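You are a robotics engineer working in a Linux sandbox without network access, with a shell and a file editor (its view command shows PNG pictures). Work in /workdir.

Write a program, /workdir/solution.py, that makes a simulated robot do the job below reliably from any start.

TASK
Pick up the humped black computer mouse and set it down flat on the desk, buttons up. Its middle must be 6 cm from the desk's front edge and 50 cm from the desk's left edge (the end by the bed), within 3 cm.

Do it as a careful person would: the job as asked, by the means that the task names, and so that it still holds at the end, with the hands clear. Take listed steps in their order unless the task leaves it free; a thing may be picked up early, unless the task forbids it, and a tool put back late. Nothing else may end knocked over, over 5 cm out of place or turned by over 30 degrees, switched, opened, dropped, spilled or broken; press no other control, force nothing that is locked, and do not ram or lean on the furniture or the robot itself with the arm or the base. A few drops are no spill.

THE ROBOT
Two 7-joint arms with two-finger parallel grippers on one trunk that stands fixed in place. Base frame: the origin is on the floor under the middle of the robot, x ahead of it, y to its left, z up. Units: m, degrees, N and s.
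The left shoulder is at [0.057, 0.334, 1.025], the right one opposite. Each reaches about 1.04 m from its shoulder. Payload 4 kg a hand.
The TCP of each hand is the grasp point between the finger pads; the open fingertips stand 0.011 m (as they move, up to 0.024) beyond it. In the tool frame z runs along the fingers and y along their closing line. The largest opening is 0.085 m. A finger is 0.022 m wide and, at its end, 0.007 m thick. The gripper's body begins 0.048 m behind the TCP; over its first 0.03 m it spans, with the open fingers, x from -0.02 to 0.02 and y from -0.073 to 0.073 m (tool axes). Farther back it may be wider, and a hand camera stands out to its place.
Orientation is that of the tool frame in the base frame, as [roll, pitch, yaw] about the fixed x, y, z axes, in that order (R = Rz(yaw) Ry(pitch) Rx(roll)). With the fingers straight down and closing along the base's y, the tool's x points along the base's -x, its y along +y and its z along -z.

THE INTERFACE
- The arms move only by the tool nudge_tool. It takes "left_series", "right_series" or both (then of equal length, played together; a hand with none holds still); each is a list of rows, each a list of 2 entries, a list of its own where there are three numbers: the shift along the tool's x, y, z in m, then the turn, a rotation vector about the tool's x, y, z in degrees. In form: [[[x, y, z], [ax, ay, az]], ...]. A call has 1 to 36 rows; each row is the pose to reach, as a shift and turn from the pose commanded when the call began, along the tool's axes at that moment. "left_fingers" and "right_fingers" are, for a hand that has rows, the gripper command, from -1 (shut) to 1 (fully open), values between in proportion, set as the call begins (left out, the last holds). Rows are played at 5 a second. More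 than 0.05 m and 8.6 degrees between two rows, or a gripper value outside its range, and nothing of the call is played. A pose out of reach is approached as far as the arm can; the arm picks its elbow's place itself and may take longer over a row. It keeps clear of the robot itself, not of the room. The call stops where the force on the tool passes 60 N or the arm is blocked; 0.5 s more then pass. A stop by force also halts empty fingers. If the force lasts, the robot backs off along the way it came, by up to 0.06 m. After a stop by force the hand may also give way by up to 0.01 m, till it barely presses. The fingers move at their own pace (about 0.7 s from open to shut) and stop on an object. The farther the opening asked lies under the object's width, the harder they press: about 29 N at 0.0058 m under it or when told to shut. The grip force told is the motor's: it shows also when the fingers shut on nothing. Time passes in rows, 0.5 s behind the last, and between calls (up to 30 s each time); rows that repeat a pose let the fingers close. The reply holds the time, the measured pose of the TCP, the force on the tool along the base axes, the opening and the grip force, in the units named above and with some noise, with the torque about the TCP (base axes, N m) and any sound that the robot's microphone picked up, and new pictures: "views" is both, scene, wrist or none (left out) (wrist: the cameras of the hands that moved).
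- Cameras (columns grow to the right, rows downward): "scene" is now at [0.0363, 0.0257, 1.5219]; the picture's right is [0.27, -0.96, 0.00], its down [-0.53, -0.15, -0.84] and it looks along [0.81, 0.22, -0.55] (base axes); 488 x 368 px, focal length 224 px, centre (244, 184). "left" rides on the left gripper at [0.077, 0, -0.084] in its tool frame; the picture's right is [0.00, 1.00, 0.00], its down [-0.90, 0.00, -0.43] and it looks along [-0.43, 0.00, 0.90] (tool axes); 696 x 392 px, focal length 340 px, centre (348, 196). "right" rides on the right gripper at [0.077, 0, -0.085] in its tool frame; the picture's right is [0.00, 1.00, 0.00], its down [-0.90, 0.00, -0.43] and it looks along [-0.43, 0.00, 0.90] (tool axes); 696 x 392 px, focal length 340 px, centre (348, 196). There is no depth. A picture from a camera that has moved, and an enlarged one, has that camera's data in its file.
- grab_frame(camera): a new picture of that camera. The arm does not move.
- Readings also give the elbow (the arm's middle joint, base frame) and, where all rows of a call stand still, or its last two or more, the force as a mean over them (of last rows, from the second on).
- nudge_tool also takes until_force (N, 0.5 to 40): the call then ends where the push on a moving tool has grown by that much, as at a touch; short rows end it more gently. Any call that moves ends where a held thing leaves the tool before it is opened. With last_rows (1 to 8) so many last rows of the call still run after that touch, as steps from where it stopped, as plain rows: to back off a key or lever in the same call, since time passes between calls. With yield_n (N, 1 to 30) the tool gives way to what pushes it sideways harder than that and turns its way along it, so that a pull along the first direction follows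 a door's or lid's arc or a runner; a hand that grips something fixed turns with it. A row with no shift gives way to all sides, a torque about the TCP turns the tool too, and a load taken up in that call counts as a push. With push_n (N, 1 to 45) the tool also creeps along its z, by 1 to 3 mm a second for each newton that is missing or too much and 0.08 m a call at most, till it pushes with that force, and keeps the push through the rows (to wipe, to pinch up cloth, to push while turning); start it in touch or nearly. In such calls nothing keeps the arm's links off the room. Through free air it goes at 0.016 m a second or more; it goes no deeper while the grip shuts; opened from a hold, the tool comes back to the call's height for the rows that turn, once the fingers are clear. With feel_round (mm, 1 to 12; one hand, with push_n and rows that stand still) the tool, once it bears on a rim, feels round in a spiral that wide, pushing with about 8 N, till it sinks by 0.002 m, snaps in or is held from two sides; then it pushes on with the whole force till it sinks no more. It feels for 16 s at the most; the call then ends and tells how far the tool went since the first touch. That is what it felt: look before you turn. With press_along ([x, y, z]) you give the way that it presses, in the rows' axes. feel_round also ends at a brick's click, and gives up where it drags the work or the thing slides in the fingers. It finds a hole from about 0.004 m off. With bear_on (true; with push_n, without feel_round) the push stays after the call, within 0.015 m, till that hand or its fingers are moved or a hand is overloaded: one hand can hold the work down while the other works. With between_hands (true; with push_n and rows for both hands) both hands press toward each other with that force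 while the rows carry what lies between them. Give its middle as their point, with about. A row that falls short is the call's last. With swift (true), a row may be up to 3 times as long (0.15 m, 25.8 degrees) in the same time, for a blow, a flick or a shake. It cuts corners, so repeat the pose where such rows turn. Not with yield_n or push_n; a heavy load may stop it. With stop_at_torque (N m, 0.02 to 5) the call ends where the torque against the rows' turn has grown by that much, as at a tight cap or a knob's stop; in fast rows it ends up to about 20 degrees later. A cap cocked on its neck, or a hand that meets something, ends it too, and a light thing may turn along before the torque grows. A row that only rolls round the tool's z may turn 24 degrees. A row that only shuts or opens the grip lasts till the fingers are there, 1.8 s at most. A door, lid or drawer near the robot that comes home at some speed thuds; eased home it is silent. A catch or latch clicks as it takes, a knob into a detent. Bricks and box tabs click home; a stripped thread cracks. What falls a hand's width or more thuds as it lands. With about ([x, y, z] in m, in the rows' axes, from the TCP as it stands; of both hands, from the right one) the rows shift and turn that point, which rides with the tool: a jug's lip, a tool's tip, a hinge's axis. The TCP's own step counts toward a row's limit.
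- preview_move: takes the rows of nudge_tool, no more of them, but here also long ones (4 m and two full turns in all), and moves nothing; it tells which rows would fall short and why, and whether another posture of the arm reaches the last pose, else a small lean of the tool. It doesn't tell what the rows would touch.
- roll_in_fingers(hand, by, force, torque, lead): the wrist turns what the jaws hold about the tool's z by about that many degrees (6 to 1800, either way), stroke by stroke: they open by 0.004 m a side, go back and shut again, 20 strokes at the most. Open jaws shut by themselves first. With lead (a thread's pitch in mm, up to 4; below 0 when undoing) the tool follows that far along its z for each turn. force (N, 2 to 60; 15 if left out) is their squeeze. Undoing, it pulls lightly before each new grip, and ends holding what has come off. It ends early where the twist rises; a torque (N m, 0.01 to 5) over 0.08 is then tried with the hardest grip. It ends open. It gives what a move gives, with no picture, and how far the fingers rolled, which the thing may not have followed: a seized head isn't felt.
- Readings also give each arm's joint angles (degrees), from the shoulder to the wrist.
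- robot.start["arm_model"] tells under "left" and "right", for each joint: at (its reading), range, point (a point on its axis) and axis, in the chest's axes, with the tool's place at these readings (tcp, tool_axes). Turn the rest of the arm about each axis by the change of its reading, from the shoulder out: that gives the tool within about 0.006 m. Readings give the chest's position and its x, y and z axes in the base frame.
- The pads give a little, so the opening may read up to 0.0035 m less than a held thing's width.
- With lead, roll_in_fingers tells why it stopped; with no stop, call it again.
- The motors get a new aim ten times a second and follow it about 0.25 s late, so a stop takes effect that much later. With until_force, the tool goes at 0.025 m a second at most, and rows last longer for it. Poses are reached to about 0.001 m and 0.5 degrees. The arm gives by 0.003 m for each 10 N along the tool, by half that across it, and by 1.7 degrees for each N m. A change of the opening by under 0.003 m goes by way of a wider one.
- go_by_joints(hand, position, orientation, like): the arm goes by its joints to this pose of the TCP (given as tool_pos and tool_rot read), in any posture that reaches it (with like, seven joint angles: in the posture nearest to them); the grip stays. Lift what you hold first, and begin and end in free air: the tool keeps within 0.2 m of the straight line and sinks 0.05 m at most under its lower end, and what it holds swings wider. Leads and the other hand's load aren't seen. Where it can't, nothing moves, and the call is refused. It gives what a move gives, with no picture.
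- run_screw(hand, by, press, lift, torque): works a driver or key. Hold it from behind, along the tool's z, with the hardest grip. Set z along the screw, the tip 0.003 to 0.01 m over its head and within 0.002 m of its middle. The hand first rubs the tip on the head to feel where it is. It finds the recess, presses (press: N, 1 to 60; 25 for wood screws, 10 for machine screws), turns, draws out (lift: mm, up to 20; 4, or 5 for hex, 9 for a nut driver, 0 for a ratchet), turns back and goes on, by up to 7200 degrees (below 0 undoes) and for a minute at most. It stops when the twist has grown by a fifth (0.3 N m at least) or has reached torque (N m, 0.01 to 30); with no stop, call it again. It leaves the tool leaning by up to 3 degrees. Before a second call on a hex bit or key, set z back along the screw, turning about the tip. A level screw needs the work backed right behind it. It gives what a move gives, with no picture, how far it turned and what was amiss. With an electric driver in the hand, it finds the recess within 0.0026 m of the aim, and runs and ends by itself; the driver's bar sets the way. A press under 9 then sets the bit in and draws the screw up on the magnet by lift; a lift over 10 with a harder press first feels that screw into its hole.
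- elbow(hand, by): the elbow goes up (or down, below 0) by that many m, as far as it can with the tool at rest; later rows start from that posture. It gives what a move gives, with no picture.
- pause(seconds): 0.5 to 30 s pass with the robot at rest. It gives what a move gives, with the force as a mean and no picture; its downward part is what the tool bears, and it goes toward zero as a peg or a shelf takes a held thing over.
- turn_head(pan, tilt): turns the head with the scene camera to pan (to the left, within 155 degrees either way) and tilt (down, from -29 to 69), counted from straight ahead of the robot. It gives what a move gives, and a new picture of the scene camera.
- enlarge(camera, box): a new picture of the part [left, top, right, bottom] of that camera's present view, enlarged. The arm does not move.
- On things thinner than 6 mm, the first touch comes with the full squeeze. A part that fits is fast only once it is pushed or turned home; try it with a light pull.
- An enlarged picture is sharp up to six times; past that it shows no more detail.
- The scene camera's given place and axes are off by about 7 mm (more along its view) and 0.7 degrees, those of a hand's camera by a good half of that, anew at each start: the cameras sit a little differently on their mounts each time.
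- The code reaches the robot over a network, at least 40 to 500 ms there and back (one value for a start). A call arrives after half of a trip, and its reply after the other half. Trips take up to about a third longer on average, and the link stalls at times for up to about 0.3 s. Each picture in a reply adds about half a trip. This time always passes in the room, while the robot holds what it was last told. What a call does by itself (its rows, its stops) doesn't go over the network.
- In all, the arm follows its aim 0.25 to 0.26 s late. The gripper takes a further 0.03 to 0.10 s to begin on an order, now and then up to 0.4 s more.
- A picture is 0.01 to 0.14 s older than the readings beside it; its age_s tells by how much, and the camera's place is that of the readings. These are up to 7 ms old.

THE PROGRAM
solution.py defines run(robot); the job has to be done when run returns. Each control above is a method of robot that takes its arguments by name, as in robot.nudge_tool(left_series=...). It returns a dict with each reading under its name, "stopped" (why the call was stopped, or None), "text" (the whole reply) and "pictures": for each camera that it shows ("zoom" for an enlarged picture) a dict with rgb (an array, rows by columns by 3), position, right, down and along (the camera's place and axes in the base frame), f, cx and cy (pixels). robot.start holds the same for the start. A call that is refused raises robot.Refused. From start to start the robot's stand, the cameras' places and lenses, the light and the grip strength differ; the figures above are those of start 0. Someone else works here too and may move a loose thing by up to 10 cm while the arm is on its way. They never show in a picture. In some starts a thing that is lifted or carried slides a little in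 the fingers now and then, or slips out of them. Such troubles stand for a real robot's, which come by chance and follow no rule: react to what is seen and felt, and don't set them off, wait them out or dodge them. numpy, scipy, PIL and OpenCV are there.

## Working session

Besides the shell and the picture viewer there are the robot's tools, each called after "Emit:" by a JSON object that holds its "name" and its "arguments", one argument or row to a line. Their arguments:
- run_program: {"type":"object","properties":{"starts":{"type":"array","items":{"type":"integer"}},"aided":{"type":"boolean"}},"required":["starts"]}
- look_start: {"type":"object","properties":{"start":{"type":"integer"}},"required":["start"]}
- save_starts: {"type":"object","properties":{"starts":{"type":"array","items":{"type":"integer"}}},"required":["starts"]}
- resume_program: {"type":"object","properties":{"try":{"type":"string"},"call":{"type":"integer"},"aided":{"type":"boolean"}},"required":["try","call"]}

Start 0 reads:
t: 0.0
left_tool_pos: [0.4739, 0.266, 1.0144]
left_tool_rot: [180.0, 0.0, 180.0]
left_force: [-0.2, -0.3, -0.5]
left_ft_torque: [0.01, 0.01, 0.0]
left_grip_width: 0.085
left_gripper_force: 0.0
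left_joint angles: [-33.8, 31.0, -67.1, 91.0, 29.1, 77.6, 143.2]
left_elbow: [0.2326, 0.4591, 1.3908]
right_tool_pos: [0.5035, -0.2042, 1.0202]
right_tool_rot: [180.0, 0.0, 180.0]
right_force: [-0.7, 1.2, -0.2]
right_ft_torque: [0.0, -0.02, 0.0]
right_grip_width: 0.0852
right_gripper_force: 0.0
right_joint angles: [-13.2, 29.0, -46.6, 82.4, 21.2, 77.6, 145.6]
right_elbow: [0.2547, -0.383, 1.3953]
chest position: [-0.0, 0.0, 1.0248]
chest axes: [[1.0, -0.0002, 0.0], [0.0002, 1.0, 0.0], [0.0, 0.0, 1.0]]
head pan, tilt: [15.6, 33.3]
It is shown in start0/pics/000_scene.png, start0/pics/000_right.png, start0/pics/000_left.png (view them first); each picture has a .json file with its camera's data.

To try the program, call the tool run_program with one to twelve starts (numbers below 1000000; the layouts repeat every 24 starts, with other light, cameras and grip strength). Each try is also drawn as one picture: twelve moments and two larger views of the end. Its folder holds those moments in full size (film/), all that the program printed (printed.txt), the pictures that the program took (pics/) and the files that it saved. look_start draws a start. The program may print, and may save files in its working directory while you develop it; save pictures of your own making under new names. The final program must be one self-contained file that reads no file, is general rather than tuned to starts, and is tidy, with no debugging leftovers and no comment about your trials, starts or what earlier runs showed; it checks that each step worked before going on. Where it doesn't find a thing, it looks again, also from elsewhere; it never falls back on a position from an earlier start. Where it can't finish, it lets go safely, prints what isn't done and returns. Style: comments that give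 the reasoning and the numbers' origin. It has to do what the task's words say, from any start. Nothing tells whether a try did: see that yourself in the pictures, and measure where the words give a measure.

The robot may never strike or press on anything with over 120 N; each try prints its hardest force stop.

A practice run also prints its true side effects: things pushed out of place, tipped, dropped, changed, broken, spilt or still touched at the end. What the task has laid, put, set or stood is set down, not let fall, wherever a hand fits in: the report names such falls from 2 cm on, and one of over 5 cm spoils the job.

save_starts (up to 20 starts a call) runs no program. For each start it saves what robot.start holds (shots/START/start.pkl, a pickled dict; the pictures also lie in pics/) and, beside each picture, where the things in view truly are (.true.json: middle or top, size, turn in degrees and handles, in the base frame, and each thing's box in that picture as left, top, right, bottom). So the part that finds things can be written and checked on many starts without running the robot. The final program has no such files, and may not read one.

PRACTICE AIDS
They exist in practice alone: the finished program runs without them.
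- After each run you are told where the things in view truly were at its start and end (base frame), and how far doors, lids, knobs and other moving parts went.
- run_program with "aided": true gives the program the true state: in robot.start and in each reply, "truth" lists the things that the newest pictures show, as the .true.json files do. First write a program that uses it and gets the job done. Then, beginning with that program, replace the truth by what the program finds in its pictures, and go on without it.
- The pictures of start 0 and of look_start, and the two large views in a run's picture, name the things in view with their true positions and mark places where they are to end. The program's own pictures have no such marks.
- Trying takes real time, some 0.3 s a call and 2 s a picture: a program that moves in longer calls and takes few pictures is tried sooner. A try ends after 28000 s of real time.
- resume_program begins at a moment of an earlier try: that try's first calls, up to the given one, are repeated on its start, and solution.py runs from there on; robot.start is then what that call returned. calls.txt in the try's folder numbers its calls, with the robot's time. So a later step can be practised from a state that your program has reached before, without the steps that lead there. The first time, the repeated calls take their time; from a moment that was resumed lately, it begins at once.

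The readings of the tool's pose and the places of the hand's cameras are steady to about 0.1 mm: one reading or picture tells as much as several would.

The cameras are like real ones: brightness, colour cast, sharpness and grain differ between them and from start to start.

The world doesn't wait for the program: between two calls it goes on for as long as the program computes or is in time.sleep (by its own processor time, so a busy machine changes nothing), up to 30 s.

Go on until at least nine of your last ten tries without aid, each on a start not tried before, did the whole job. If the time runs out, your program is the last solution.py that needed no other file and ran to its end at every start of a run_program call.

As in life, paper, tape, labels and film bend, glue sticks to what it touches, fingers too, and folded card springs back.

```bash
cd /workdir; ls -laR . | head -50; cat start0/pics/*.json; nproc; python3 -c "import cv2, scipy, numpy; print(cv2.__version__, scipy.__version__, numpy.__version__)"
```

```text
.:
total 16
drwxr-xr-x  4 agent agent 4096 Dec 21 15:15 .
drwxr-xr-x 22 root  root  4096 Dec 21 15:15 ..
drwxr-xr-x  2 agent agent 4096 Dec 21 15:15 pics
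drwxr-xr-x  3 agent agent 4096 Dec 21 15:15 start0

./pics:
total 8
drwxr-xr-x 2 agent agent 4096 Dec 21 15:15 .
drwxr-xr-x 4 agent agent 4096 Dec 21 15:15 ..

./start0:
total 12
drwxr-xr-x 3 agent agent 4096 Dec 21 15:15 .
drwxr-xr-x 4 agent agent 4096 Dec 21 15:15 ..
drwxr-xr-x 2 agent agent 4096 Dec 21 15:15 pics

./start0/pics:
total 1052
drwxr-xr-x 2 agent agent   4096 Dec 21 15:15 .
drwxr-xr-x 3 agent agent   4096 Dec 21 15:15 ..
-rw-r--r-- 1 agent agent    187 Jan  1  1970 000_left.json
-rw-r--r-- 1 agent agent 380416 Jan  1  1970 000_left.png
-rw-r--r-- 1 agent agent    194 Jan  1  1970 000_right.json
-rw-r--r-- 1 agent agent 367558 Jan  1  1970 000_right.png
-rw-r--r-- 1 agent agent    197 Jan  1  1970 000_scene.json
-rw-r--r-- 1 agent agent 306093 Jan  1  1970 000_scene.png
{"position": [0.3957, 0.2655, 1.1003], "right": [0.0001, 1.0, 0.0], "down": [0.9029, -0.0, 0.4299], "along": [0.4299, -0.0, -0.9029], "f": 340.3, "cx": 348.0, "cy": 196.0, "age_s": 0.044}{"position": [0.425, -0.205, 1.1039], "right": [0.0003, 1.0, 0.0006], "down": [0.9028, -0.0005, 0.4299], "along": [0.4299, 0.0004, -0.9028], "f": 340.3, "cx": 348.0, "cy": 196.0, "age_s": 0.033}{"position": [0.0363, 0.0257, 1.5219], "right": [0.2681, -0.9634, 0.0], "down": [-0.5284, -0.147, -0.8362], "along": [0.8056, 0.2241, -0.5485], "f": 223.8, "cx": 244.0, "cy": 184.0, "age_s": 0.022}2
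4.12.0 1.16.1 2.3.5
```

View /workdir/start0/pics/000_scene.png

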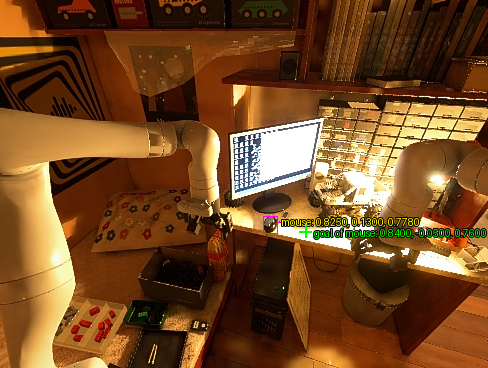

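View /workdir/start0/pics/000_right.png

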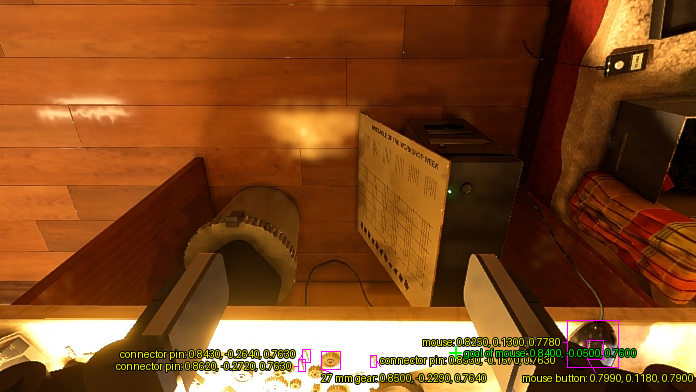

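View /workdir/start0/pics/000_left.png

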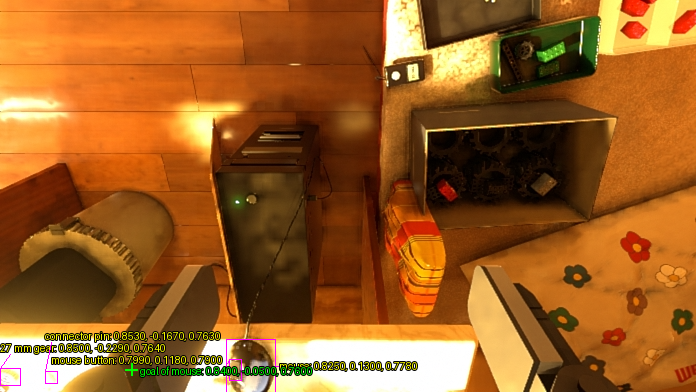

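Emit:
{"name": "save_starts", "arguments": {
  "starts": [0,1,2,3,4,5,6,7,8,9,10,11]
}}

```text
shots/0: start.pkl, pics/000_scene.true.json, pics/000_right.true.json, pics/000_left.true.json
shots/1: start.pkl, pics/000_scene.true.json, pics/000_right.true.json, pics/000_left.true.json
shots/2: start.pkl, pics/000_scene.true.json, pics/000_right.true.json, pics/000_left.true.json
shots/3: start.pkl, pics/000_scene.true.json, pics/000_right.true.json, pics/000_left.true.json
shots/4: start.pkl, pics/000_scene.true.json, pics/000_right.true.json, pics/000_left.true.json
shots/5: start.pkl, pics/000_scene.true.json, pics/000_right.true.json, pics/000_left.true.json
shots/6: start.pkl, pics/000_scene.true.json, pics/000_right.true.json, pics/000_left.true.json
shots/7: start.pkl, pics/000_scene.true.json, pics/000_right.true.json, pics/000_left.true.json
shots/8: start.pkl, pics/000_scene.true.json, pics/000_right.true.json, pics/000_left.true.json
shots/9: start.pkl, pics/000_scene.true.json, pics/000_right.true.json, pics/000_left.true.json
shots/10: start.pkl, pics/000_scene.true.json, pics/000_right.true.json, pics/000_left.true.json
shots/11: start.pkl, pics/000_scene.true.json, pics/000_right.true.json, pics/000_left.true.json
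```

Emit:
{"name": "look_start", "arguments": {
  "start": 1
}}

```text
t: 0.0
left_tool_pos: [0.499, 0.2158, 1.0574]
left_tool_rot: [180.0, 0.0, 180.0]
left_force: [-0.1, 0.3, -0.1]
left_ft_torque: [0.02, 0.0, 0.01]
left_grip_width: 0.0852
left_gripper_force: 0.1
left_joint angles: [-2.4, 22.0, -25.4, 79.2, 9.4, 80.8, 157.2]
left_elbow: [0.2142, 0.3444, 1.4163]
right_tool_pos: [0.4917, -0.232, 1.0567]
right_tool_rot: [180.0, 0.1, 179.9]
right_force: [-0.2, 0.2, -0.6]
right_ft_torque: [0.0, 0.01, 0.01]
right_grip_width: 0.0856
right_gripper_force: 0.0
right_joint angles: [-26.4, 32.3, -67.3, 80.6, 29.6, 86.2, 140.5]
right_elbow: [0.2515, -0.4388, 1.3832]
chest position: [-0.0001, 0.0, 1.0248]
chest axes: [[1.0, -0.0002, 0.0], [0.0002, 1.0, 0.0], [0.0, 0.0, 1.0]]
head pan, tilt: [12.9, 34.1]
pictures: runs/002_start1/pics/000_scene.png, runs/002_start1/pics/000_right.png, runs/002_start1/pics/000_left.png
```

```bash
cd /workdir; for f in shots/0/pics/*.true.json; do echo $f; cat $f; echo; done; python3 -c "
import pickle
d=pickle.load(open('shots/0/start.pkl','rb'))
for k,v in d.items():
    if k!='pictures': print(k,v)
    else:
        for c,p in v.items(): print(c,{a:(b if a!='rgb' else b.shape) for a,b in p.items()})
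"
```

```text
shots/0/pics/000_left.true.json
{"time_s": 0.0, "things": [{"name": "mouse", "centre": [0.825, 0.13, 0.778], "size": [0.066, 0.114, 0.036], "yaw": -90.0, "tilt": 0, "foot_top_z": [0.76, 0.796], "box": [226, 339, 275, 392]}, {"name": "desk", "top": [0.9, -0.15, 0.76], "size": [1.1, 0.22], "yaw": -90.0}, {"name": "mouse button", "centre": [0.799, 0.118, 0.79], "handles": [[0.799, 0.118, 0.792]], "moves": "slides", "axis": [0.0, 0.0, -1.0], "now": -0.0, "shut_open": [0.0, 0.002], "box": [229, 359, 241, 380]}, {"name": "connector pin", "centre": [0.843, -0.264, 0.763], "size": [0.02, 0.006, 0.006], "yaw": 10.0, "tilt": 0, "foot_top_z": [0.76, 0.766]}, {"name": "27 mm gear", "centre": [0.85, -0.229, 0.764], "size": [0.027, 0.027, 0.008], "yaw": 132.0, "tilt": 0, "foot_top_z": [0.76, 0.768], "box": [0, 368, 20, 385]}, {"name": "connector pin", "centre": [0.853, -0.167, 0.763], "size": [0.02, 0.006, 0.006], "yaw": 10.0, "tilt": 0, "foot_top_z": [0.76, 0.766], "box": [45, 371, 57, 383]}, {"name": "connector pin", "centre": [0.862, -0.272, 0.763], "size": [0.02, 0.006, 0.006], "yaw": 10.0, "tilt": 0, "foot_top_z": [0.76, 0.766]}]}
shots/0/pics/000_right.true.json
{"time_s": 0.0, "things": [{"name": "mouse", "centre": [0.825, 0.13, 0.778], "size": [0.066, 0.114, 0.036], "yaw": -90.0, "tilt": 0, "foot_top_z": [0.76, 0.796], "box": [567, 320, 618, 367]}, {"name": "desk", "top": [0.9, -0.15, 0.76], "size": [1.1, 0.22], "yaw": -90.0}, {"name": "mouse button", "centre": [0.799, 0.118, 0.79], "handles": [[0.799, 0.118, 0.792]], "moves": "slides", "axis": [0.0, 0.0, -1.0], "now": -0.0, "shut_open": [0.0, 0.002], "box": [587, 340, 603, 359]}, {"name": "connector pin", "centre": [0.843, -0.264, 0.763], "size": [0.02, 0.006, 0.006], "yaw": 10.0, "tilt": 0, "foot_top_z": [0.76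, 0.766], "box": [302, 349, 310, 362]}, {"name": "27 mm gear", "centre": [0.85, -0.229, 0.764], "size": [0.027, 0.027, 0.008], "yaw": 132.0, "tilt": 0, "foot_top_z": [0.76, 0.768], "box": [321, 351, 340, 369]}, {"name": "connector pin", "centre": [0.853, -0.167, 0.763], "size": [0.02, 0.006, 0.006], "yaw": 10.0, "tilt": 0, "foot_top_z": [0.76, 0.766], "box": [370, 355, 376, 367]}, {"name": "connector pin", "centre": [0.862, -0.272, 0.763], "size": [0.02, 0.006, 0.006], "yaw": 10.0, "tilt": 0, "foot_top_z": [0.76, 0.766], "box": [298, 359, 305, 371]}]}
shots/0/pics/000_scene.true.json
{"time_s": 0.0, "things": [{"name": "mouse", "centre": [0.825, 0.13, 0.778], "size": [0.066, 0.114, 0.036], "yaw": -90.0, "tilt": 0, "foot_top_z": [0.76, 0.796], "box": [263, 216, 277, 233]}, {"name": "desk", "top": [0.9, -0.15, 0.76], "size": [1.1, 0.22], "yaw": -90.0}, {"name": "mouse button", "centre": [0.799, 0.118, 0.79], "handles": [[0.799, 0.118, 0.792]], "moves": "slides", "axis": [0.0, 0.0, -1.0], "now": -0.0, "shut_open": [0.0, 0.002]}, {"name": "connector pin", "centre": [0.843, -0.264, 0.763], "size": [0.02, 0.006, 0.006], "yaw": 10.0, "tilt": 0, "foot_top_z": [0.76, 0.766]}, {"name": "27 mm gear", "centre": [0.85, -0.229, 0.764], "size": [0.027, 0.027, 0.008], "yaw": 132.0, "tilt": 0, "foot_top_z": [0.76, 0.768]}, {"name": "connector pin", "centre": [0.853, -0.167, 0.763], "size": [0.02, 0.006, 0.006], "yaw": 10.0, "tilt": 0, "foot_top_z": [0.76, 0.766]}, {"name": "connector pin", "centre": [0.862, -0.272, 0.763], "size": [0.02, 0.006, 0.006], "yaw": 10.0, "tilt": 0, "foot_top_z": [0.76, 0.766]}]}
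stopped None
text t: 0.0
left_tool_pos: [0.4739, 0.266, 1.0144]
left_tool_rot: [180.0, 0.0, 180.0]
left_force: [-0.2, -0.3, -0.5]
left_ft_torque: [0.01, 0.01, 0.0]
left_grip_width: 0.085
left_gripper_force: 0.0
left_joint angles: [-33.8, 31.0, -67.1, 91.0, 29.1, 77.6, 143.2]
left_elbow: [0.2326, 0.4591, 1.3908]
right_tool_pos: [0.5035, -0.2042, 1.0202]
right_tool_rot: [180.0, 0.0, 180.0]
right_force: [-0.7, 1.2, -0.2]
right_ft_torque: [0.0, -0.02, 0.0]
right_grip_width: 0.0852
right_gripper_force: 0.0
right_joint angles: [-13.2, 29.0, -46.6, 82.4, 21.2, 77.6, 145.6]
right_elbow: [0.2547, -0.383, 1.3953]
chest position: [-0.0, 0.0, 1.0248]
chest axes: [[1.0, -0.0002, 0.0], [0.0002, 1.0, 0.0], [0.0, 0.0, 1.0]]
head pan, tilt: [15.6, 33.3]
t 0.0
left_tool_pos [0.4739, 0.266, 1.0144]
left_tool_rot [180.0, 0.0, 180.0]
left_force [-0.2, -0.3, -0.5]
left_ft_torque [0.01, 0.01, 0.0]
left_grip_width 0.085
left_gripper_force 0.0
left_joint angles [-33.8, 31.0, -67.1, 91.0, 29.1, 77.6, 143.2]
left_elbow [0.2326, 0.4591, 1.3908]
right_tool_pos [0.5035, -0.2042, 1.0202]
right_tool_rot [180.0, 0.0, 180.0]
right_force [-0.7, 1.2, -0.2]
right_ft_torque [0.0, -0.02, 0.0]
right_grip_width 0.0852
right_gripper_force 0.0
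right_joint angles [-13.2, 29.0, -46.6, 82.4, 21.2, 77.6, 145.6]
right_elbow [0.2547, -0.383, 1.3953]
chest position [-0.0, 0.0, 1.0248]
chest axes [[1.0, -0.0002, 0.0], [0.0002, 1.0, 0.0], [0.0, 0.0, 1.0]]
head pan, tilt [15.6, 33.3]
scene {'position': array([0.0363, 0.0257, 1.5219]), 'right': array([ 0.2681, -0.9634,  0.    ]), 'down': array([-0.5284, -0.147 , -0.8362]), 'along': array([ 0.8056,  0.2241, -0.5485]), 'f': 223.8, 'cx': 244.0, 'cy': 184.0, 'age_s': 0.022, 'rgb': (368, 488, 3)}
right {'position': array([ 0.425 , -0.205 ,  1.1039]), 'right': array([3.e-04, 1.e+00, 6.e-04]), 'down': array([ 9.028e-01, -5.000e-04,  4.299e-01]), 'along': array([ 4.299e-01,  4.000e-04, -9.028e-01]), 'f': 340.3, 'cx': 348.0, 'cy': 196.0, 'age_s': 0.033, 'rgb': (392, 696, 3)}
left {'position': array([0.3957, 0.2655, 1.1003]), 'right': array([1.e-04, 1.e+00, 0.e+00]), 'down': array([ 0.9029, -0.    ,  0.4299]), 'along': array([ 0.4299, -0.    , -0.9029]), 'f': 340.3, 'cx': 348.0, 'cy': 196.0, 'age_s': 0.044, 'rgb': (392, 696, 3)}
arm_model {'left': {'at': [-33.82, 31.01, -67.14, 90.98, 29.08, 77.58, 143.2], 'range': [[-175.0, 175.0], [-126.0, 126.0], [-175.0, 175.0], [2.0, 145.0], [-175.0, 175.0], [-117.0, 117.0], [-175.0, 175.0]], 'point': [[0.06, 0.33, -0.1284], [0.057, 0.3345, 0.0], [0.1435, 0.4001, 0.1803], [0.2308, 0.4555, 0.3636], [0.3909, 0.3287, 0.3219], [0.4737, 0.2666, 0.2992], [0.4736, 0.2664, 0.1317]], 'axis': [[0.0, 0.0, -1.0], [-0.5565, 0.8308, 0.0], [0.428, 0.2867, 0.8571], [0.44, 0.7622, -0.4748], [0.782, -0.5851, -0.2147], [0.5991, 0.8007, 0.0], [0.0003, -0.0003, -1.0]], 'slides': [False, False, False, False, False, False, False], 'tcp': [0.4737, 0.2664, -0.0103], 'tool_axes': [[-1.0, 0.0, -0.0003], [0.0001, 1.0, -0.0003], [0.0003, -0.0003, -1.0]]}, 'right': {'at':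 [-13.23, 29.03, -46.65, 82.41, 21.18, 77.6, 145.65], 'range': [[-175.0, 175.0], [-126.0, 126.0], [-175.0, 175.0], [2.0, 145.0], [-175.0, 175.0], [-117.0, 117.0], [-175.0, 175.0]], 'point': [[0.06, -0.33, -0.1284], [0.0588, -0.3352, 0.0], [0.1567, -0.3648, 0.1839], [0.2531, -0.383, 0.3701], [0.4183, -0.263, 0.3277], [0.5036, -0.2045, 0.3049], [0.5035, -0.2043, 0.1375]], 'axis': [[0.0, 0.0, 1.0], [0.2288, 0.9735, 0.0], [-0.4724, 0.111, -0.8744], [-0.4618, 0.8138, 0.3529], [-0.8065, -0.5508, 0.2147], [-0.564, 0.8258, 0.0], [-0.0001, -0.0001, 1.0]], 'slides': [False, False, False, False, False, False, False], 'tcp': [0.5036, -0.2043, -0.0046], 'tool_axes': [[-1.0, 0.0004, -0.0001], [0.0004, 1.0, 0.0001], [0.0001, 0.0001, -1.0]]}}
```

Emit:
{"name": "save_starts", "arguments": {
  "starts": [12,13,14,15,16,17,18,19,20,21,22,23]
}}

```text
shots/12: start.pkl, pics/000_scene.true.json, pics/000_right.true.json, pics/000_left.true.json
shots/13: start.pkl, pics/000_scene.true.json, pics/000_right.true.json, pics/000_left.true.json
shots/14: start.pkl, pics/000_scene.true.json, pics/000_right.true.json, pics/000_left.true.json
shots/15: start.pkl, pics/000_scene.true.json, pics/000_right.true.json, pics/000_left.true.json
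shots/16: start.pkl, pics/000_scene.true.json, pics/000_right.true.json, pics/000_left.true.json
shots/17: start.pkl, pics/000_scene.true.json, pics/000_right.true.json, pics/000_left.true.json
shots/18: start.pkl, pics/000_scene.true.json, pics/000_right.true.json, pics/000_left.true.json
shots/19: start.pkl, pics/000_scene.true.json, pics/000_right.true.json, pics/000_left.true.json
shots/20: start.pkl, pics/000_scene.true.json, pics/000_right.true.json, pics/000_left.true.json
shots/21: start.pkl, pics/000_scene.true.json, pics/000_right.true.json, pics/000_left.true.json
shots/22: start.pkl, pics/000_scene.true.json, pics/000_right.true.json, pics/000_left.true.json
shots/23: start.pkl, pics/000_scene.true.json, pics/000_right.true.json, pics/000_left.true.json
```

View /workdir/runs/002_start1/pics/000_scene.png

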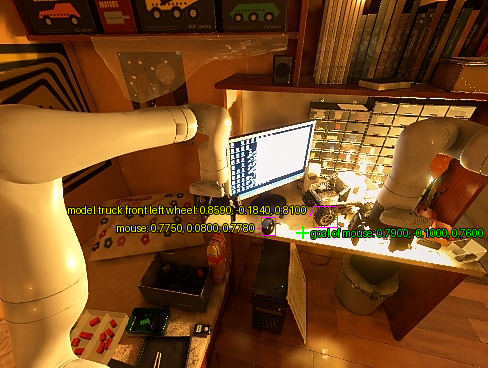

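```bash
cd /workdir; cat > tab.py <<'E'
import json,pickle,glob,sys
for s in range(24):
    seen={}
    for c in ('scene','left','right'):
        for t in json.load(open(f'shots/{s}/pics/000_{c}.true.json'))['things']:
            seen[(t['name'],tuple(t.get('centre',t.get('top'))))]=t
    d=pickle.load(open(f'shots/{s}/start.pkl','rb'))
    print(s,d['head pan, tilt'],d['left_tool_pos'],d['right_tool_pos'],d['pictures']['scene']['f'],d['pictures']['left']['f'],d['pictures']['right']['f'], d['chest position'])
    for (n,c),t in seen.items():
        if n in('mouse','desk'): print('    ',n,c,t.get('size'),t.get('yaw'),t.get('tilt'))
    print('     ',[(n,c) for (n,c) in seen if n not in('mouse','desk')])
E
python3 tab.py
python3 -c "
from PIL import Image
for k in range(2):
  W=Image.new('RGB',(488*4,368*3))
  for i in range(12):
    W.paste(Image.open(f'shots/{k*12+i}/pics/000_scene.png'),(488*(i%4),368*(i//4)))
  W.save(f'pics/scenes{k}.png')
"
```

```text
0 [15.6, 33.3] [0.4739, 0.266, 1.0144] [0.5035, -0.2042, 1.0202] 223.8 340.3 340.3 [-0.0, 0.0, 1.0248]
     mouse (0.825, 0.13, 0.778) [0.066, 0.114, 0.036] -90.0 0
     desk (0.9, -0.15, 0.76) [1.1, 0.22] -90.0 None
      [('mouse button', (0.799, 0.118, 0.79)), ('connector pin', (0.843, -0.264, 0.763)), ('27 mm gear', (0.85, -0.229, 0.764)), ('connector pin', (0.853, -0.167, 0.763)), ('connector pin', (0.862, -0.272, 0.763))]
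1 [12.9, 34.1] [0.499, 0.2158, 1.0574] [0.4917, -0.232, 1.0567] 209.0 340.3 340.3 [-0.0001, 0.0, 1.0248]
     mouse (0.775, 0.08, 0.778) [0.066, 0.114, 0.036] -90.0 0
     desk (0.85, -0.2, 0.76) [1.1, 0.22] -90.0 None
      [('mouse button', (0.749, 0.068, 0.79)), ('27 mm gear', (0.8, -0.279, 0.764)), ('connector pin', (0.803, -0.217, 0.763)), ('connector pin', (0.793, -0.314, 0.763)), ('connector pin', (0.812, -0.322, 0.763)), ('model truck front left wheel', (0.859, -0.184, 0.81)), ('22 mm gear', (0.826, -0.302, 0.764))]
2 [6.3, 46.8] [0.514, 0.1764, 1.0449] [0.4353, -0.1481, 1.0553] 184.5 340.3 340.3 [-0.0, -0.0001, 1.0248]
     mouse (0.825, 0.08, 0.778) [0.066, 0.114, 0.036] -90.0 0
     desk (0.9, -0.2, 0.76) [1.1, 0.22] -90.0 None
      [('mouse button', (0.799, 0.068, 0.79))]
3 [1.3, 49.3] [0.521, 0.2933, 0.9723] [0.5043, -0.2025, 1.025] 218.2 340.3 340.3 [0.0, 0.0001, 1.0247]
     mouse (0.825, 0.13, 0.778) [0.066, 0.114, 0.036] -90.0 0
     desk (0.9, -0.15, 0.76) [1.1, 0.22] -90.0 None
      [('mouse button', (0.799, 0.118, 0.79)), ('connector pin', (0.843, -0.264, 0.763)), ('27 mm gear', (0.85, -0.229, 0.764)), ('connector pin', (0.853, -0.167, 0.763)), ('connector pin', (0.862, -0.272, 0.763))]
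4 [17.2, 41.3] [0.4366, 0.144, 1.0693] [0.4962, -0.2223, 1.0563] 199.6 340.3 340.3 [0.0001, 0.0001, 1.0248]
     mouse (0.775, 0.08, 0.778) [0.066, 0.114, 0.036] -90.0 0
     desk (0.85, -0.2, 0.76) [1.1, 0.22] -90.0 None
      [('connector pin', (0.803, -0.217, 0.763)), ('27 mm gear', (0.8, -0.279, 0.764)), ('mouse button', (0.749, 0.068, 0.79)), ('connector pin', (0.793, -0.314, 0.763)), ('model truck front left wheel', (0.859, -0.184, 0.81)), ('connector pin', (0.812, -0.322, 0.763)), ('connector pin', (0.833, -0.239, 0.763)), ('22 mm gear', (0.826, -0.302, 0.764))]
5 [7.3, 31.0] [0.5186, 0.1623, 1.0139] [0.4153, -0.1975, 1.0791] 192.5 340.3 340.3 [0.0, 0.0001, 1.0247]
     mouse (0.825, 0.08, 0.778) [0.066, 0.114, 0.036] -90.0 0
     desk (0.9, -0.2, 0.76) [1.1, 0.22] -90.0 None
      [('mouse button', (0.799, 0.068, 0.79))]
6 [18.5, 44.7] [0.4865, 0.2422, 1.0675] [0.5001, -0.2126, 0.9926] 239.5 340.3 340.3 [0.0, 0.0001, 1.0249]
     mouse (0.825, 0.13, 0.778) [0.066, 0.114, 0.036] -90.0 0
     desk (0.9, -0.15, 0.76) [1.1, 0.22] -90.0 None
      [('connector pin', (0.843, -0.264, 0.763)), ('27 mm gear', (0.85, -0.229, 0.764)), ('connector pin', (0.853, -0.167, 0.763)), ('connector pin', (0.862, -0.272, 0.763)), ('mouse button', (0.799, 0.118, 0.79)), ('40 mm holed beam', (0.86, -0.323, 0.764)), ('22 mm gear', (0.876, -0.252, 0.764)), ('30 mm holed beam', (0.872, -0.297, 0.764)), ('connector pin', (0.883, -0.189, 0.763))]
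7 [18.3, 41.4] [0.4269, 0.1704, 1.0778] [0.4912, -0.2324, 0.9901] 252.7 340.3 340.3 [-0.0001, 0.0002, 1.0248]
     mouse (0.775, 0.08, 0.778) [0.066, 0.114, 0.036] -90.0 0
     desk (0.85, -0.2, 0.76) [1.1, 0.22] -90.0 None
      [('27 mm gear', (0.8, -0.279, 0.764)), ('connector pin', (0.803, -0.217, 0.763)), ('connector pin', (0.793, -0.314, 0.763)), ('connector pin', (0.812, -0.322, 0.763)), ('22 mm gear', (0.826, -0.302, 0.764)), ('connector pin', (0.833, -0.239, 0.763)), ('model truck front left wheel', (0.859, -0.184, 0.81)), ('40 mm holed beam', (0.81, -0.373, 0.764)), ('30 mm holed beam', (0.822, -0.347, 0.764)), ('17 mm gear', (0.852, -0.333, 0.764)), ('20 mm holed beam', (0.866, -0.304, 0.764)), ('mouse button', (0.749, 0.068, 0.79)), ('32 mm gear', (0.873, -0.271, 0.764)), ('32 mm gear', (0.832, -0.41, 0.764))]
8 [16.0, 37.9] [0.5175, 0.1659, 1.0302] [0.437, -0.1422, 1.0616] 238.4 340.3 340.3 [0.0001, 0.0, 1.0248]
     mouse (0.825, 0.08, 0.778) [0.066, 0.114, 0.036] -90.0 0
     desk (0.9, -0.2, 0.76) [1.1, 0.22] -90.0 None
      [('mouse button', (0.799, 0.068, 0.79))]
9 [11.1, 51.2] [0.5004, 0.2107, 1.0225] [0.4343, -0.151, 1.0636] 209.3 340.3 340.3 [-0.0, 0.0001, 1.0249]
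     mouse (0.825, 0.13, 0.778) [0.066, 0.114, 0.036] -90.0 0
     desk (0.9, -0.15, 0.76) [1.1, 0.22] -90.0 None
      [('mouse button', (0.799, 0.118, 0.79))]
10 [-3.7, 42.5] [0.5261, 0.2478, 0.9939] [0.5005, -0.2115, 1.0505] 224.1 340.3 340.3 [-0.0, 0.0002, 1.0248]
     mouse (0.775, 0.08, 0.778) [0.066, 0.114, 0.036] -90.0 0
     desk (0.85, -0.2, 0.76) [1.1, 0.22] -90.0 None
      [('mouse button', (0.749, 0.068, 0.79)), ('connector pin', (0.803, -0.217, 0.763)), ('27 mm gear', (0.8, -0.279, 0.764)), ('connector pin', (0.793, -0.314, 0.763)), ('104 mm model tyre', (0.895, 0.305, 0.785)), ('model truck front left wheel', (0.859, -0.184, 0.81)), ('connector pin', (0.812, -0.322, 0.763)), ('connector pin', (0.833, -0.239, 0.763)), ('22 mm gear', (0.826, -0.302, 0.764))]
11 [-0.9, 54.6] [0.4231, 0.1801, 1.067] [0.4744, -0.2656, 1.0415] 230.4 340.3 340.3 [-0.0001, -0.0001, 1.0248]
     mouse (0.825, 0.08, 0.778) [0.066, 0.114, 0.036] -90.0 0
     desk (0.9, -0.2, 0.76) [1.1, 0.22] -90.0 None
      []
12 [14.7, 40.0] [0.5209, 0.3089, 1.0287] [0.514, -0.1758, 0.9773] 198.6 340.3 340.3 [0.0, 0.0001, 1.0249]
     mouse (0.825, 0.13, 0.778) [0.066, 0.114, 0.036] -90.0 0
     desk (0.9, -0.15, 0.76) [1.1, 0.22] -90.0 None
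      [('connector pin', (0.853, -0.167, 0.763)), ('27 mm gear', (0.85, -0.229, 0.764)), ('connector pin', (0.843, -0.264, 0.763)), ('connector pin', (0.862, -0.272, 0.763)), ('connector pin', (0.883, -0.189, 0.763)), ('22 mm gear', (0.876, -0.252, 0.764)), ('model truck front left wheel', (0.909, -0.134, 0.81)), ('40 mm holed beam', (0.86, -0.323, 0.764)), ('30 mm holed beam', (0.872, -0.297, 0.764)), ('40 mm holed beam', (0.846, -0.39, 0.764))]
13 [-9.4, 46.4] [0.4206, 0.1859, 1.0675] [0.483, -0.2491, 0.9921] 185.1 340.3 340.3 [0.0002, 0.0, 1.0248]
     mouse (0.775, 0.08, 0.778) [0.066, 0.114, 0.036] -90.0 0
     desk (0.85, -0.2, 0.76) [1.1, 0.22] -90.0 None
      [('connector pin', (0.793, -0.314, 0.763)), ('27 mm gear', (0.8, -0.279, 0.764)), ('connector pin', (0.803, -0.217, 0.763)), ('connector pin', (0.812, -0.322, 0.763)), ('22 mm gear', (0.826, -0.302, 0.764)), ('40 mm holed beam', (0.81, -0.373, 0.764)), ('connector pin', (0.833, -0.239, 0.763)), ('30 mm holed beam', (0.822, -0.347, 0.764)), ('model truck front left wheel', (0.859, -0.184, 0.81)), ('40 mm holed beam', (0.796, -0.44, 0.764)), ('17 mm gear', (0.853, -0.332, 0.764)), ('mouse button', (0.749, 0.068, 0.79)), ('32 mm gear', (0.832, -0.41, 0.764))]
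14 [19.6, 41.2] [0.5182, 0.1636, 1.0246] [0.4247, -0.176, 1.0805] 202.8 340.3 340.3 [0.0, -0.0001, 1.0247]
     mouse (0.825, 0.08, 0.778) [0.066, 0.114, 0.036] -90.0 0
     desk (0.9, -0.2, 0.76) [1.1, 0.22] -90.0 None
      [('mouse button', (0.799, 0.068, 0.79))]
15 [10.6, 35.6] [0.5182, 0.163, 0.9922] [0.4973, -0.2189, 0.9984] 197.7 340.3 340.3 [0.0001, -0.0, 1.0249]
     mouse (0.825, 0.08, 0.778) [0.066, 0.114, 0.036] -90.0 0
     desk (0.9, -0.2, 0.76) [1.1, 0.22] -90.0 None
      [('mouse button', (0.799, 0.068, 0.79)), ('connector pin', (0.853, -0.217, 0.763)), ('27 mm gear', (0.85, -0.279, 0.764)), ('connector pin', (0.843, -0.314, 0.763)), ('connector pin', (0.862, -0.322, 0.763))]
16 [18.7, 39.4] [0.4946, 0.2245, 1.0435] [0.4777, -0.2595, 1.0707] 228.1 340.3 340.3 [0.0001, -0.0001, 1.0249]
     mouse (0.825, 0.08, 0.778) [0.066, 0.114, 0.036] -90.0 0
     desk (0.9, -0.2, 0.76) [1.1, 0.22] -90.0 None
      [('mouse button', (0.799, 0.068, 0.79))]
17 [12.7, 50.7] [0.5197, 0.1589, 1.0389] [0.565, -0.2717, 0.974] 246.8 340.3 340.3 [-0.0001, -0.0002, 1.0248]
     mouse (0.825, 0.08, 0.778) [0.066, 0.114, 0.036] -90.0 0
     desk (0.9, -0.2, 0.76) [1.1, 0.22] -90.0 None
      [('connector pin', (0.843, -0.314, 0.763)), ('27 mm gear', (0.85, -0.279, 0.764)), ('connector pin', (0.853, -0.217, 0.763)), ('connector pin', (0.862, -0.322, 0.763)), ('40 mm holed beam', (0.86, -0.373, 0.764)), ('22 mm gear', (0.876, -0.302, 0.764)), ('30 mm holed beam', (0.872, -0.347, 0.764)), ('connector pin', (0.883, -0.239, 0.763)), ('mouse button', (0.799, 0.068, 0.79)), ('40 mm holed beam', (0.845, -0.44, 0.764)), ('model truck front left wheel', (0.909, -0.184, 0.81)), ('17 mm gear', (0.902, -0.333, 0.764)), ('32 mm gear', (0.882, -0.41, 0.764)), ('20 mm holed beam', (0.916, -0.304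, 0.764))]
18 [17.0, 44.5] [0.4189, 0.1892, 1.0768] [0.5011, -0.2104, 1.0412] 207.0 340.3 340.3 [0.0, -0.0002, 1.0248]
     mouse (0.825, 0.08, 0.778) [0.066, 0.114, 0.036] -90.0 0
     desk (0.9, -0.2, 0.76) [1.1, 0.22] -90.0 None
      [('connector pin', (0.853, -0.217, 0.763))]
19 [4.6, 55.5] [0.4972, 0.2195, 0.9989] [0.4773, -0.2603, 1.028] 190.3 340.3 340.3 [-0.0004, 0.0001, 1.0248]
     mouse (0.825, 0.08, 0.778) [0.066, 0.114, 0.036] -90.0 0
     desk (0.9, -0.2, 0.76) [1.1, 0.22] -90.0 None
      [('mouse button', (0.799, 0.068, 0.79))]
20 [-4.8, 39.5] [0.4811, 0.252, 0.9907] [0.43, -0.1628, 1.0698] 205.4 340.3 340.3 [0.0001, 0.0001, 1.0249]
     mouse (0.825, 0.08, 0.778) [0.066, 0.114, 0.036] -90.0 0
     desk (0.9, -0.2, 0.76) [1.1, 0.22] -90.0 None
      [('mouse button', (0.799, 0.068, 0.79))]
21 [-6.6, 35.9] [0.4846, 0.2461, 1.0435] [0.4987, -0.2162, 1.041] 235.2 340.3 340.3 [-0.0001, 0.0, 1.0247]
     mouse (0.825, 0.08, 0.778) [0.066, 0.114, 0.036] -90.0 0
     desk (0.9, -0.2, 0.76) [1.1, 0.22] -90.0 None
      [('mouse button', (0.799, 0.068, 0.79))]
22 [-3.4, 40.8] [0.5008, 0.2114, 1.0577] [0.4767, -0.2614, 1.0388] 184.6 340.3 340.3 [-0.0001, 0.0002, 1.0249]
     mouse (0.825, 0.08, 0.778) [0.066, 0.114, 0.036] -90.0 0
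     desk (0.9, -0.2, 0.76) [1.1, 0.22] -90.0 None
      [('mouse button', (0.799, 0.068, 0.79))]
23 [-2.3, 53.9] [0.4363, 0.145, 1.0698] [0.4788, -0.2575, 1.0749] 202.8 340.3 340.3 [-0.0001, -0.0001, 1.0248]
     mouse (0.825, 0.08, 0.778) [0.066, 0.114, 0.036] -90.0 0
     desk (0.9, -0.2, 0.76) [1.1, 0.22] -90.0 None
      []
```

View /workdir/pics/scenes0.png

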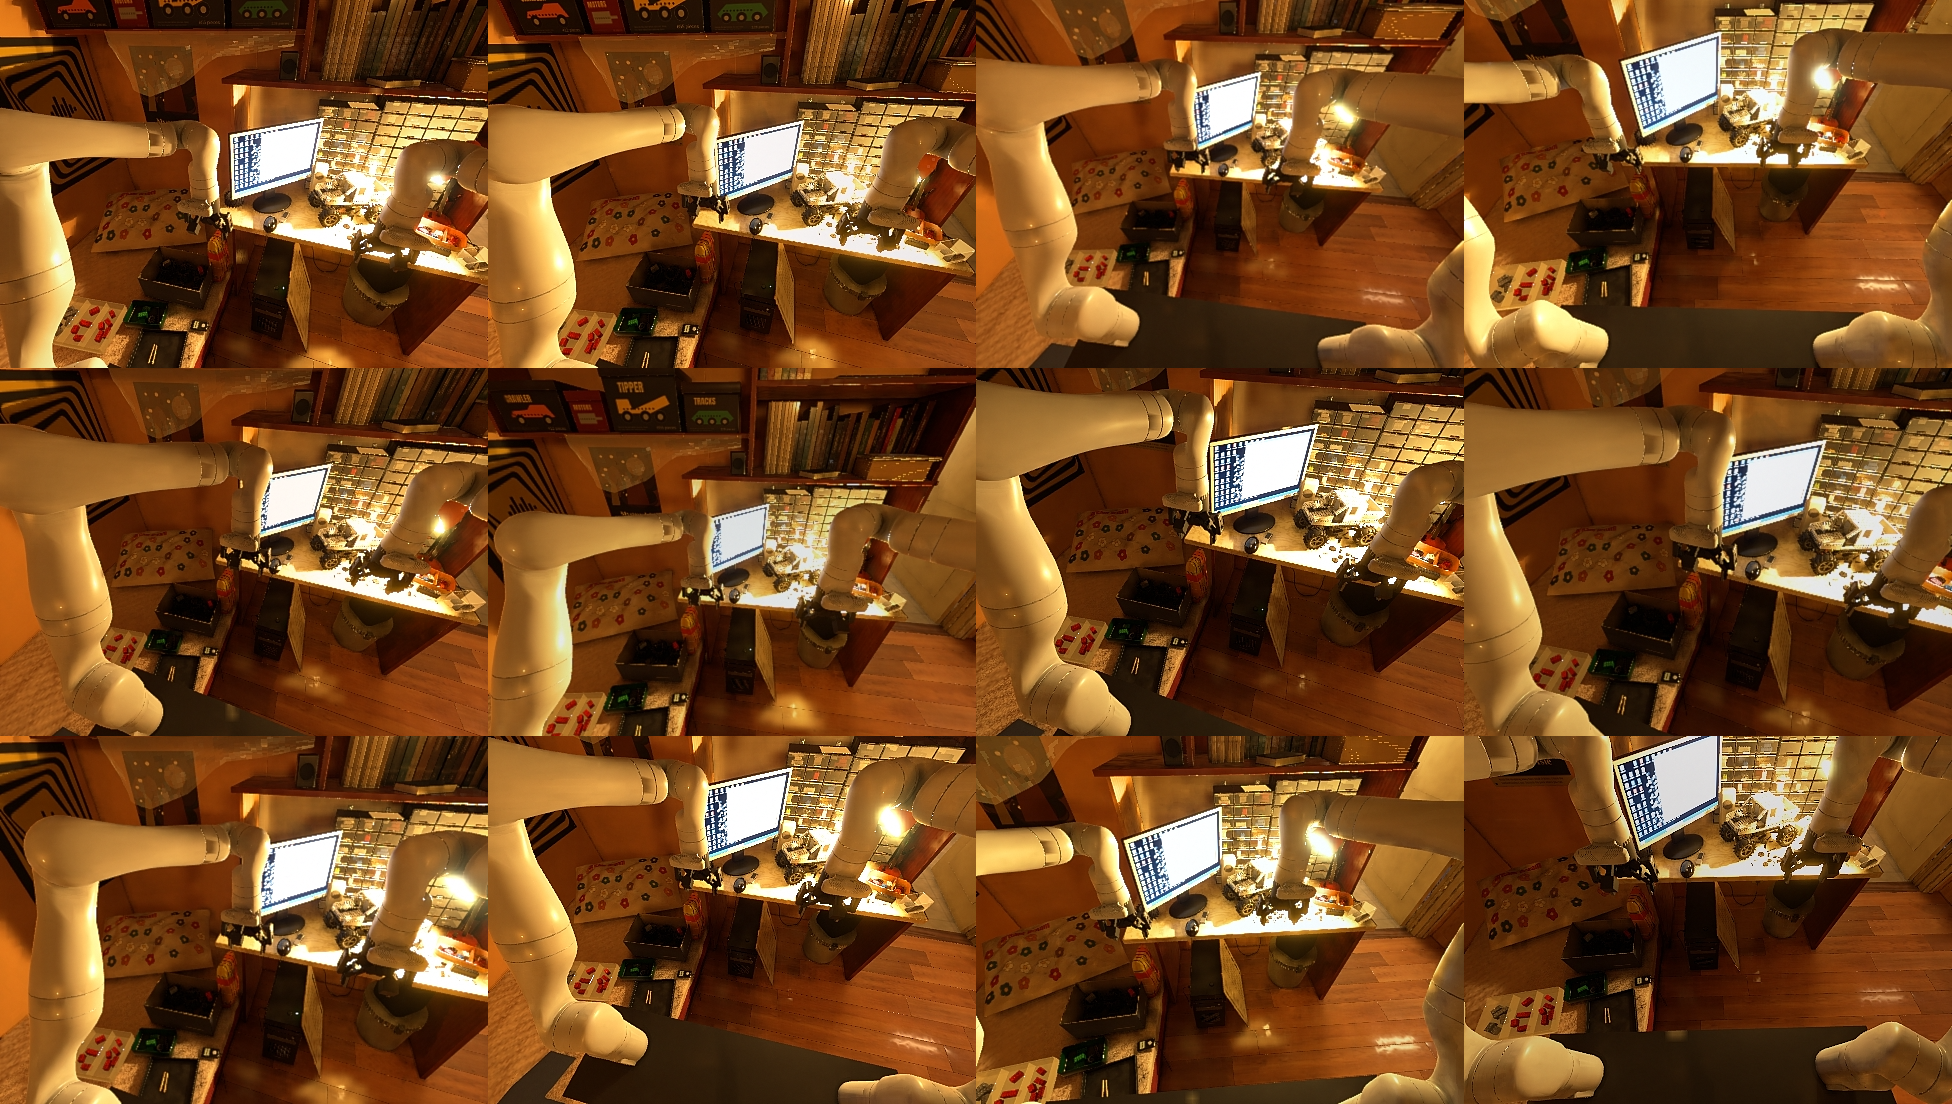

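```bash
cd /workdir; cat > lib.py <<'E'
import numpy as np, pickle
from scipy.spatial.transform import Rotation as Rot
def pose(r,h):
    return np.array(r[h+'_tool_pos'],float), Rot.from_euler('xyz',r[h+'_tool_rot'],degrees=True)
def lean(theta,yaw=0.0):
    # camera on top
    t=np.radians(theta)
    z=np.array([np.sin(t),0,-np.cos(t)]); x=np.array([np.cos(t),0,np.sin(t)]); y=np.cross(z,x)
    return Rot.from_euler('z',yaw,degrees=True)*Rot.from_matrix(np.c_[x,y,z])
def rows(p0,R0,p1,R1,step=0.04,ang=8):
    d=R0.inv().apply(np.array(p1)-p0); w=(R0.inv()*R1).as_rotvec(degrees=True)
    n=int(max(1,np.ceil(np.linalg.norm(d)/step),np.ceil(np.linalg.norm(w)/ang)))
    return [[(d*k/n).tolist(),(w*k/n).tolist()] for k in range(1,n+1)]
E
cat lib.py > solution.py; cat >> solution.py <<'E'
def run(robot):
    r=robot.start
    S={}
    r=robot.turn_head(pan=5,tilt=40); S['head']=r['pictures']['scene']
    S['z1']=robot.enlarge(camera='scene',box=[150,100,394,284])['pictures']['zoom']
    S['z2']=robot.enlarge(camera='scene',box=[170,150,292,242])['pictures']['zoom']
    p,R=pose(r,'left')
    for th,yaw in ((30,0),(40,0),(45,0),(40,-20),(35,-25)):
        for P in ([0.825,0.13,0.785],[0.84,-0.1,0.785]):
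            print(th,yaw,P,robot.preview_move(left_series=rows(p,R,P,lean(th,yaw))[-1:])['text'])
    R1=lean(40)
    r=robot.go_by_joints(hand='left',position=[0.62,0.25,1.02],orientation=R1.as_euler('xyz',degrees=True).tolist())
    print(r['text'])
    S['l0']=robot.grab_frame(camera='left')['pictures']['left']
    for i,P in enumerate(([0.70,0.35,0.98],[0.72,0.13,0.95],[0.72,-0.05,0.95])):
        p,R=pose(r,'left')
        r=robot.nudge_tool(left_series=rows(p,R,P,R1),views='both'); print(r['text'])
        S['l%d'%(i+1)]=r['pictures']['left']; S['s%d'%(i+1)]=r['pictures']['scene']
        if i==1:
            p,R=pose(r,'right')
            r=robot.nudge_tool(right_series=rows(p,R,[0.42,-0.42,1.05],R)); print(r['text'])
    pickle.dump(S,open('explore.pkl','wb'))
E
```

```text
(no output)
```

Emit:
{"name": "run_program", "arguments": {
  "starts": [0],
  "aided": true
}}

```text
start 0: the program ran to its end; ended at 22 s after 19 calls; force stops 0; side effects: none; picture: runs/004_start0/film.png
truly, at the start (base frame, m): mouse middle [0.825, 0.13, 0.778], turned -90.0 degrees; desk top [0.9, -0.15, 0.76], turned -90.0 degrees; mouse button middle [0.799, 0.118, 0.79], slid to -0.0 (shut 0.0, open 0.002); connector pin middle [0.843, -0.264, 0.763], turned 10.0 degrees; 27 mm gear middle [0.85, -0.229, 0.764], turned 132.0 degrees; connector pin middle [0.853, -0.167, 0.763], turned 10.0 degrees; connector pin middle [0.862, -0.272, 0.763], turned 10.0 degrees
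truly, at the end (base frame, m): mouse middle [0.825, 0.13, 0.778], turned -90.0 degrees; desk top [0.9, -0.15, 0.76], turned -90.0 degrees; mouse button middle [0.799, 0.118, 0.79], slid to -0.0 (shut 0.0, open 0.002); model truck front left wheel middle [0.909, -0.134, 0.81], turned to -0.0 degrees (shut 0.0, open 360.0); connector pin middle [0.853, -0.167, 0.763], turned 10.0 degrees; connector pin middle [0.883, -0.189, 0.763], turned 107.0 degrees; memory stick middle [0.9, 0.073, 0.765], turned -12.0 degrees; 27 mm gear middle [0.85, -0.229, 0.764], turned 132.0 degrees; connector pin middle [0.843, -0.264, 0.763], turned 10.0 degrees; 22 mm gear middle [0.876, -0.252, 0.764], turned 123.0 degrees; connector pin middle [0.976, -0.096, 0.763], turned 125.0 degrees; connector pin middle [0.862, -0.272, 0.763], turned 10.0 degrees; 32 mm gear middle [0.923, -0.221, 0.764], turned 121.0 degrees; 27 mm gear middle [0.989, -0.128, 0.764], turned -98.0 degrees; 20 mm holed beam middle [0.916, -0.254, 0.764], turned 164.0 degrees; 30 mm holed beam middle [0.872, -0.297, 0.764], turned -69.0 degrees
truly, parts that move: mouse button slides from 0 (shut) to 2 (open) mm: -0 at the start, -0 to -0 on the way, -0 at the end; model truck front left wheel turns from 0 (shut) to 360 (open) degrees: -0 at the start, -0 to -0 on the way, -0 at the end; model truck front right wheel turns from 0 (shut) to 360 (open) degrees: -0 at the start, -0 to -0 on the way, -0 at the end
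0, 1.0248]
chest axes: [[1.0, 0.0, 0.0], [0.0, 1.0, 0.0], [0.0, 0.0, 1.0]]
head pan, tilt: [5.1, 39.9]
t: 17.1
left_tool_pos: [0.7186, 0.1325, 0.9482]
left_tool_rot: [-179.9, -40.0, 0.3]
left_force: [1.0, -0.3, -0.3]
left_ft_torque: [-0.03, 0.05, 0.0]
left_grip_width: 0.085
left_gripper_force: 0.0
left_joint angles: [25.2, 35.5, 3.0, 89.9, 38.6, 21.7, -55.7]
left_elbow: [0.2803, 0.2318, 1.3667]
right_tool_pos: [0.5036, -0.2041, 1.0202]
right_tool_rot: [180.0, 0.0, 180.0]
right_force: [0.4, 0.1, 1.1]
right_ft_torque: [0.01, -0.01, -0.04]
right_grip_width: 0.0852
right_gripper_force: 0.1
right_joint angles: [-13.2, 29.0, -46.6, 82.4, 21.2, 77.6, 145.6]
right_elbow: [0.2547, -0.383, 1.3953]
left joints allow a turn about the tool's z of: [250.0, -200.0]
chest position: [0.0001, 0.0001, 1.0248]
chest axes: [[1.0, -0.0001, -0.0001], [0.0001, 1.0, -0.0001], [0.0001, 0.0001, 1.0]]
head pan, tilt: [5.1, 39.9]
t: 19.4
left_tool_pos: [0.7181, 0.1313, 0.9482]
left_tool_rot: [179.9, -40.0, 0.2]
left_force: [-0.1, -0.3, 0.0]
left_ft_torque: [-0.01, 0.03, -0.01]
left_grip_width: 0.085
left_gripper_force: 0.1
left_joint angles: [25.1, 35.4, 2.8, 90.0, 38.5, 21.5, -55.6]
left_elbow: [0.2853, 0.2319, 1.3683]
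right_tool_pos: [0.4199, -0.4219, 1.0518]
right_tool_rot: [179.9, 0.0, 180.0]
right_force: [-0.2, 0.0, -0.7]
right_ft_torque: [-0.06, 0.02, 0.01]
right_grip_width: 0.0852
right_gripper_force: 0.2
right_joint angles: [-62.7, 19.4, -64.9, 93.9, 17.8, 78.2, 175.4]
right_elbow: [0.1122, -0.4528, 1.4248]
right joints allow a turn about the tool's z of: [360.0, -50.0]
chest position: [-0.0, 0.0, 1.0248]
chest axes: [[1.0, -0.0001, 0.0], [0.0001, 1.0, 0.0], [0.0, 0.0, 1.0]]
head pan, tilt: [5.1, 39.9]
t: 21.4
left_tool_pos: [0.7224, -0.0522, 0.9519]
left_tool_rot: [-179.8, -39.9, -0.3]
left_force: [-0.2, -0.2, 0.0]
left_ft_torque: [0.01, 0.02, -0.02]
left_grip_width: 0.085
left_gripper_force: 0.1
left_joint angles: [39.9, 47.5, 1.2, 64.8, 36.7, 41.1, -61.7]
left_elbow: [0.3006, 0.1328, 1.3103]
right_tool_pos: [0.4199, -0.422, 1.0519]
right_tool_rot: [180.0, 0.0, 180.0]
right_force: [0.2, -0.4, 0.3]
right_ft_torque: [-0.03, -0.03, 0.0]
right_grip_width: 0.0852
right_gripper_force: 0.0
right_joint angles: [-62.6, 19.3, -64.8, 93.9, 17.8, 78.2, 175.4]
right_elbow: [0.1122, -0.4528, 1.4248]
left joints allow a turn about the tool's z of: [250.0, -170.0]
chest position: [-0.0, 0.0, 1.0248]
chest axes: [[1.0, 0.0, 0.0], [0.0, 1.0, 0.0], [0.0, 0.0, 1.0]]
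head pan, tilt: [5.1, 39.9]
```

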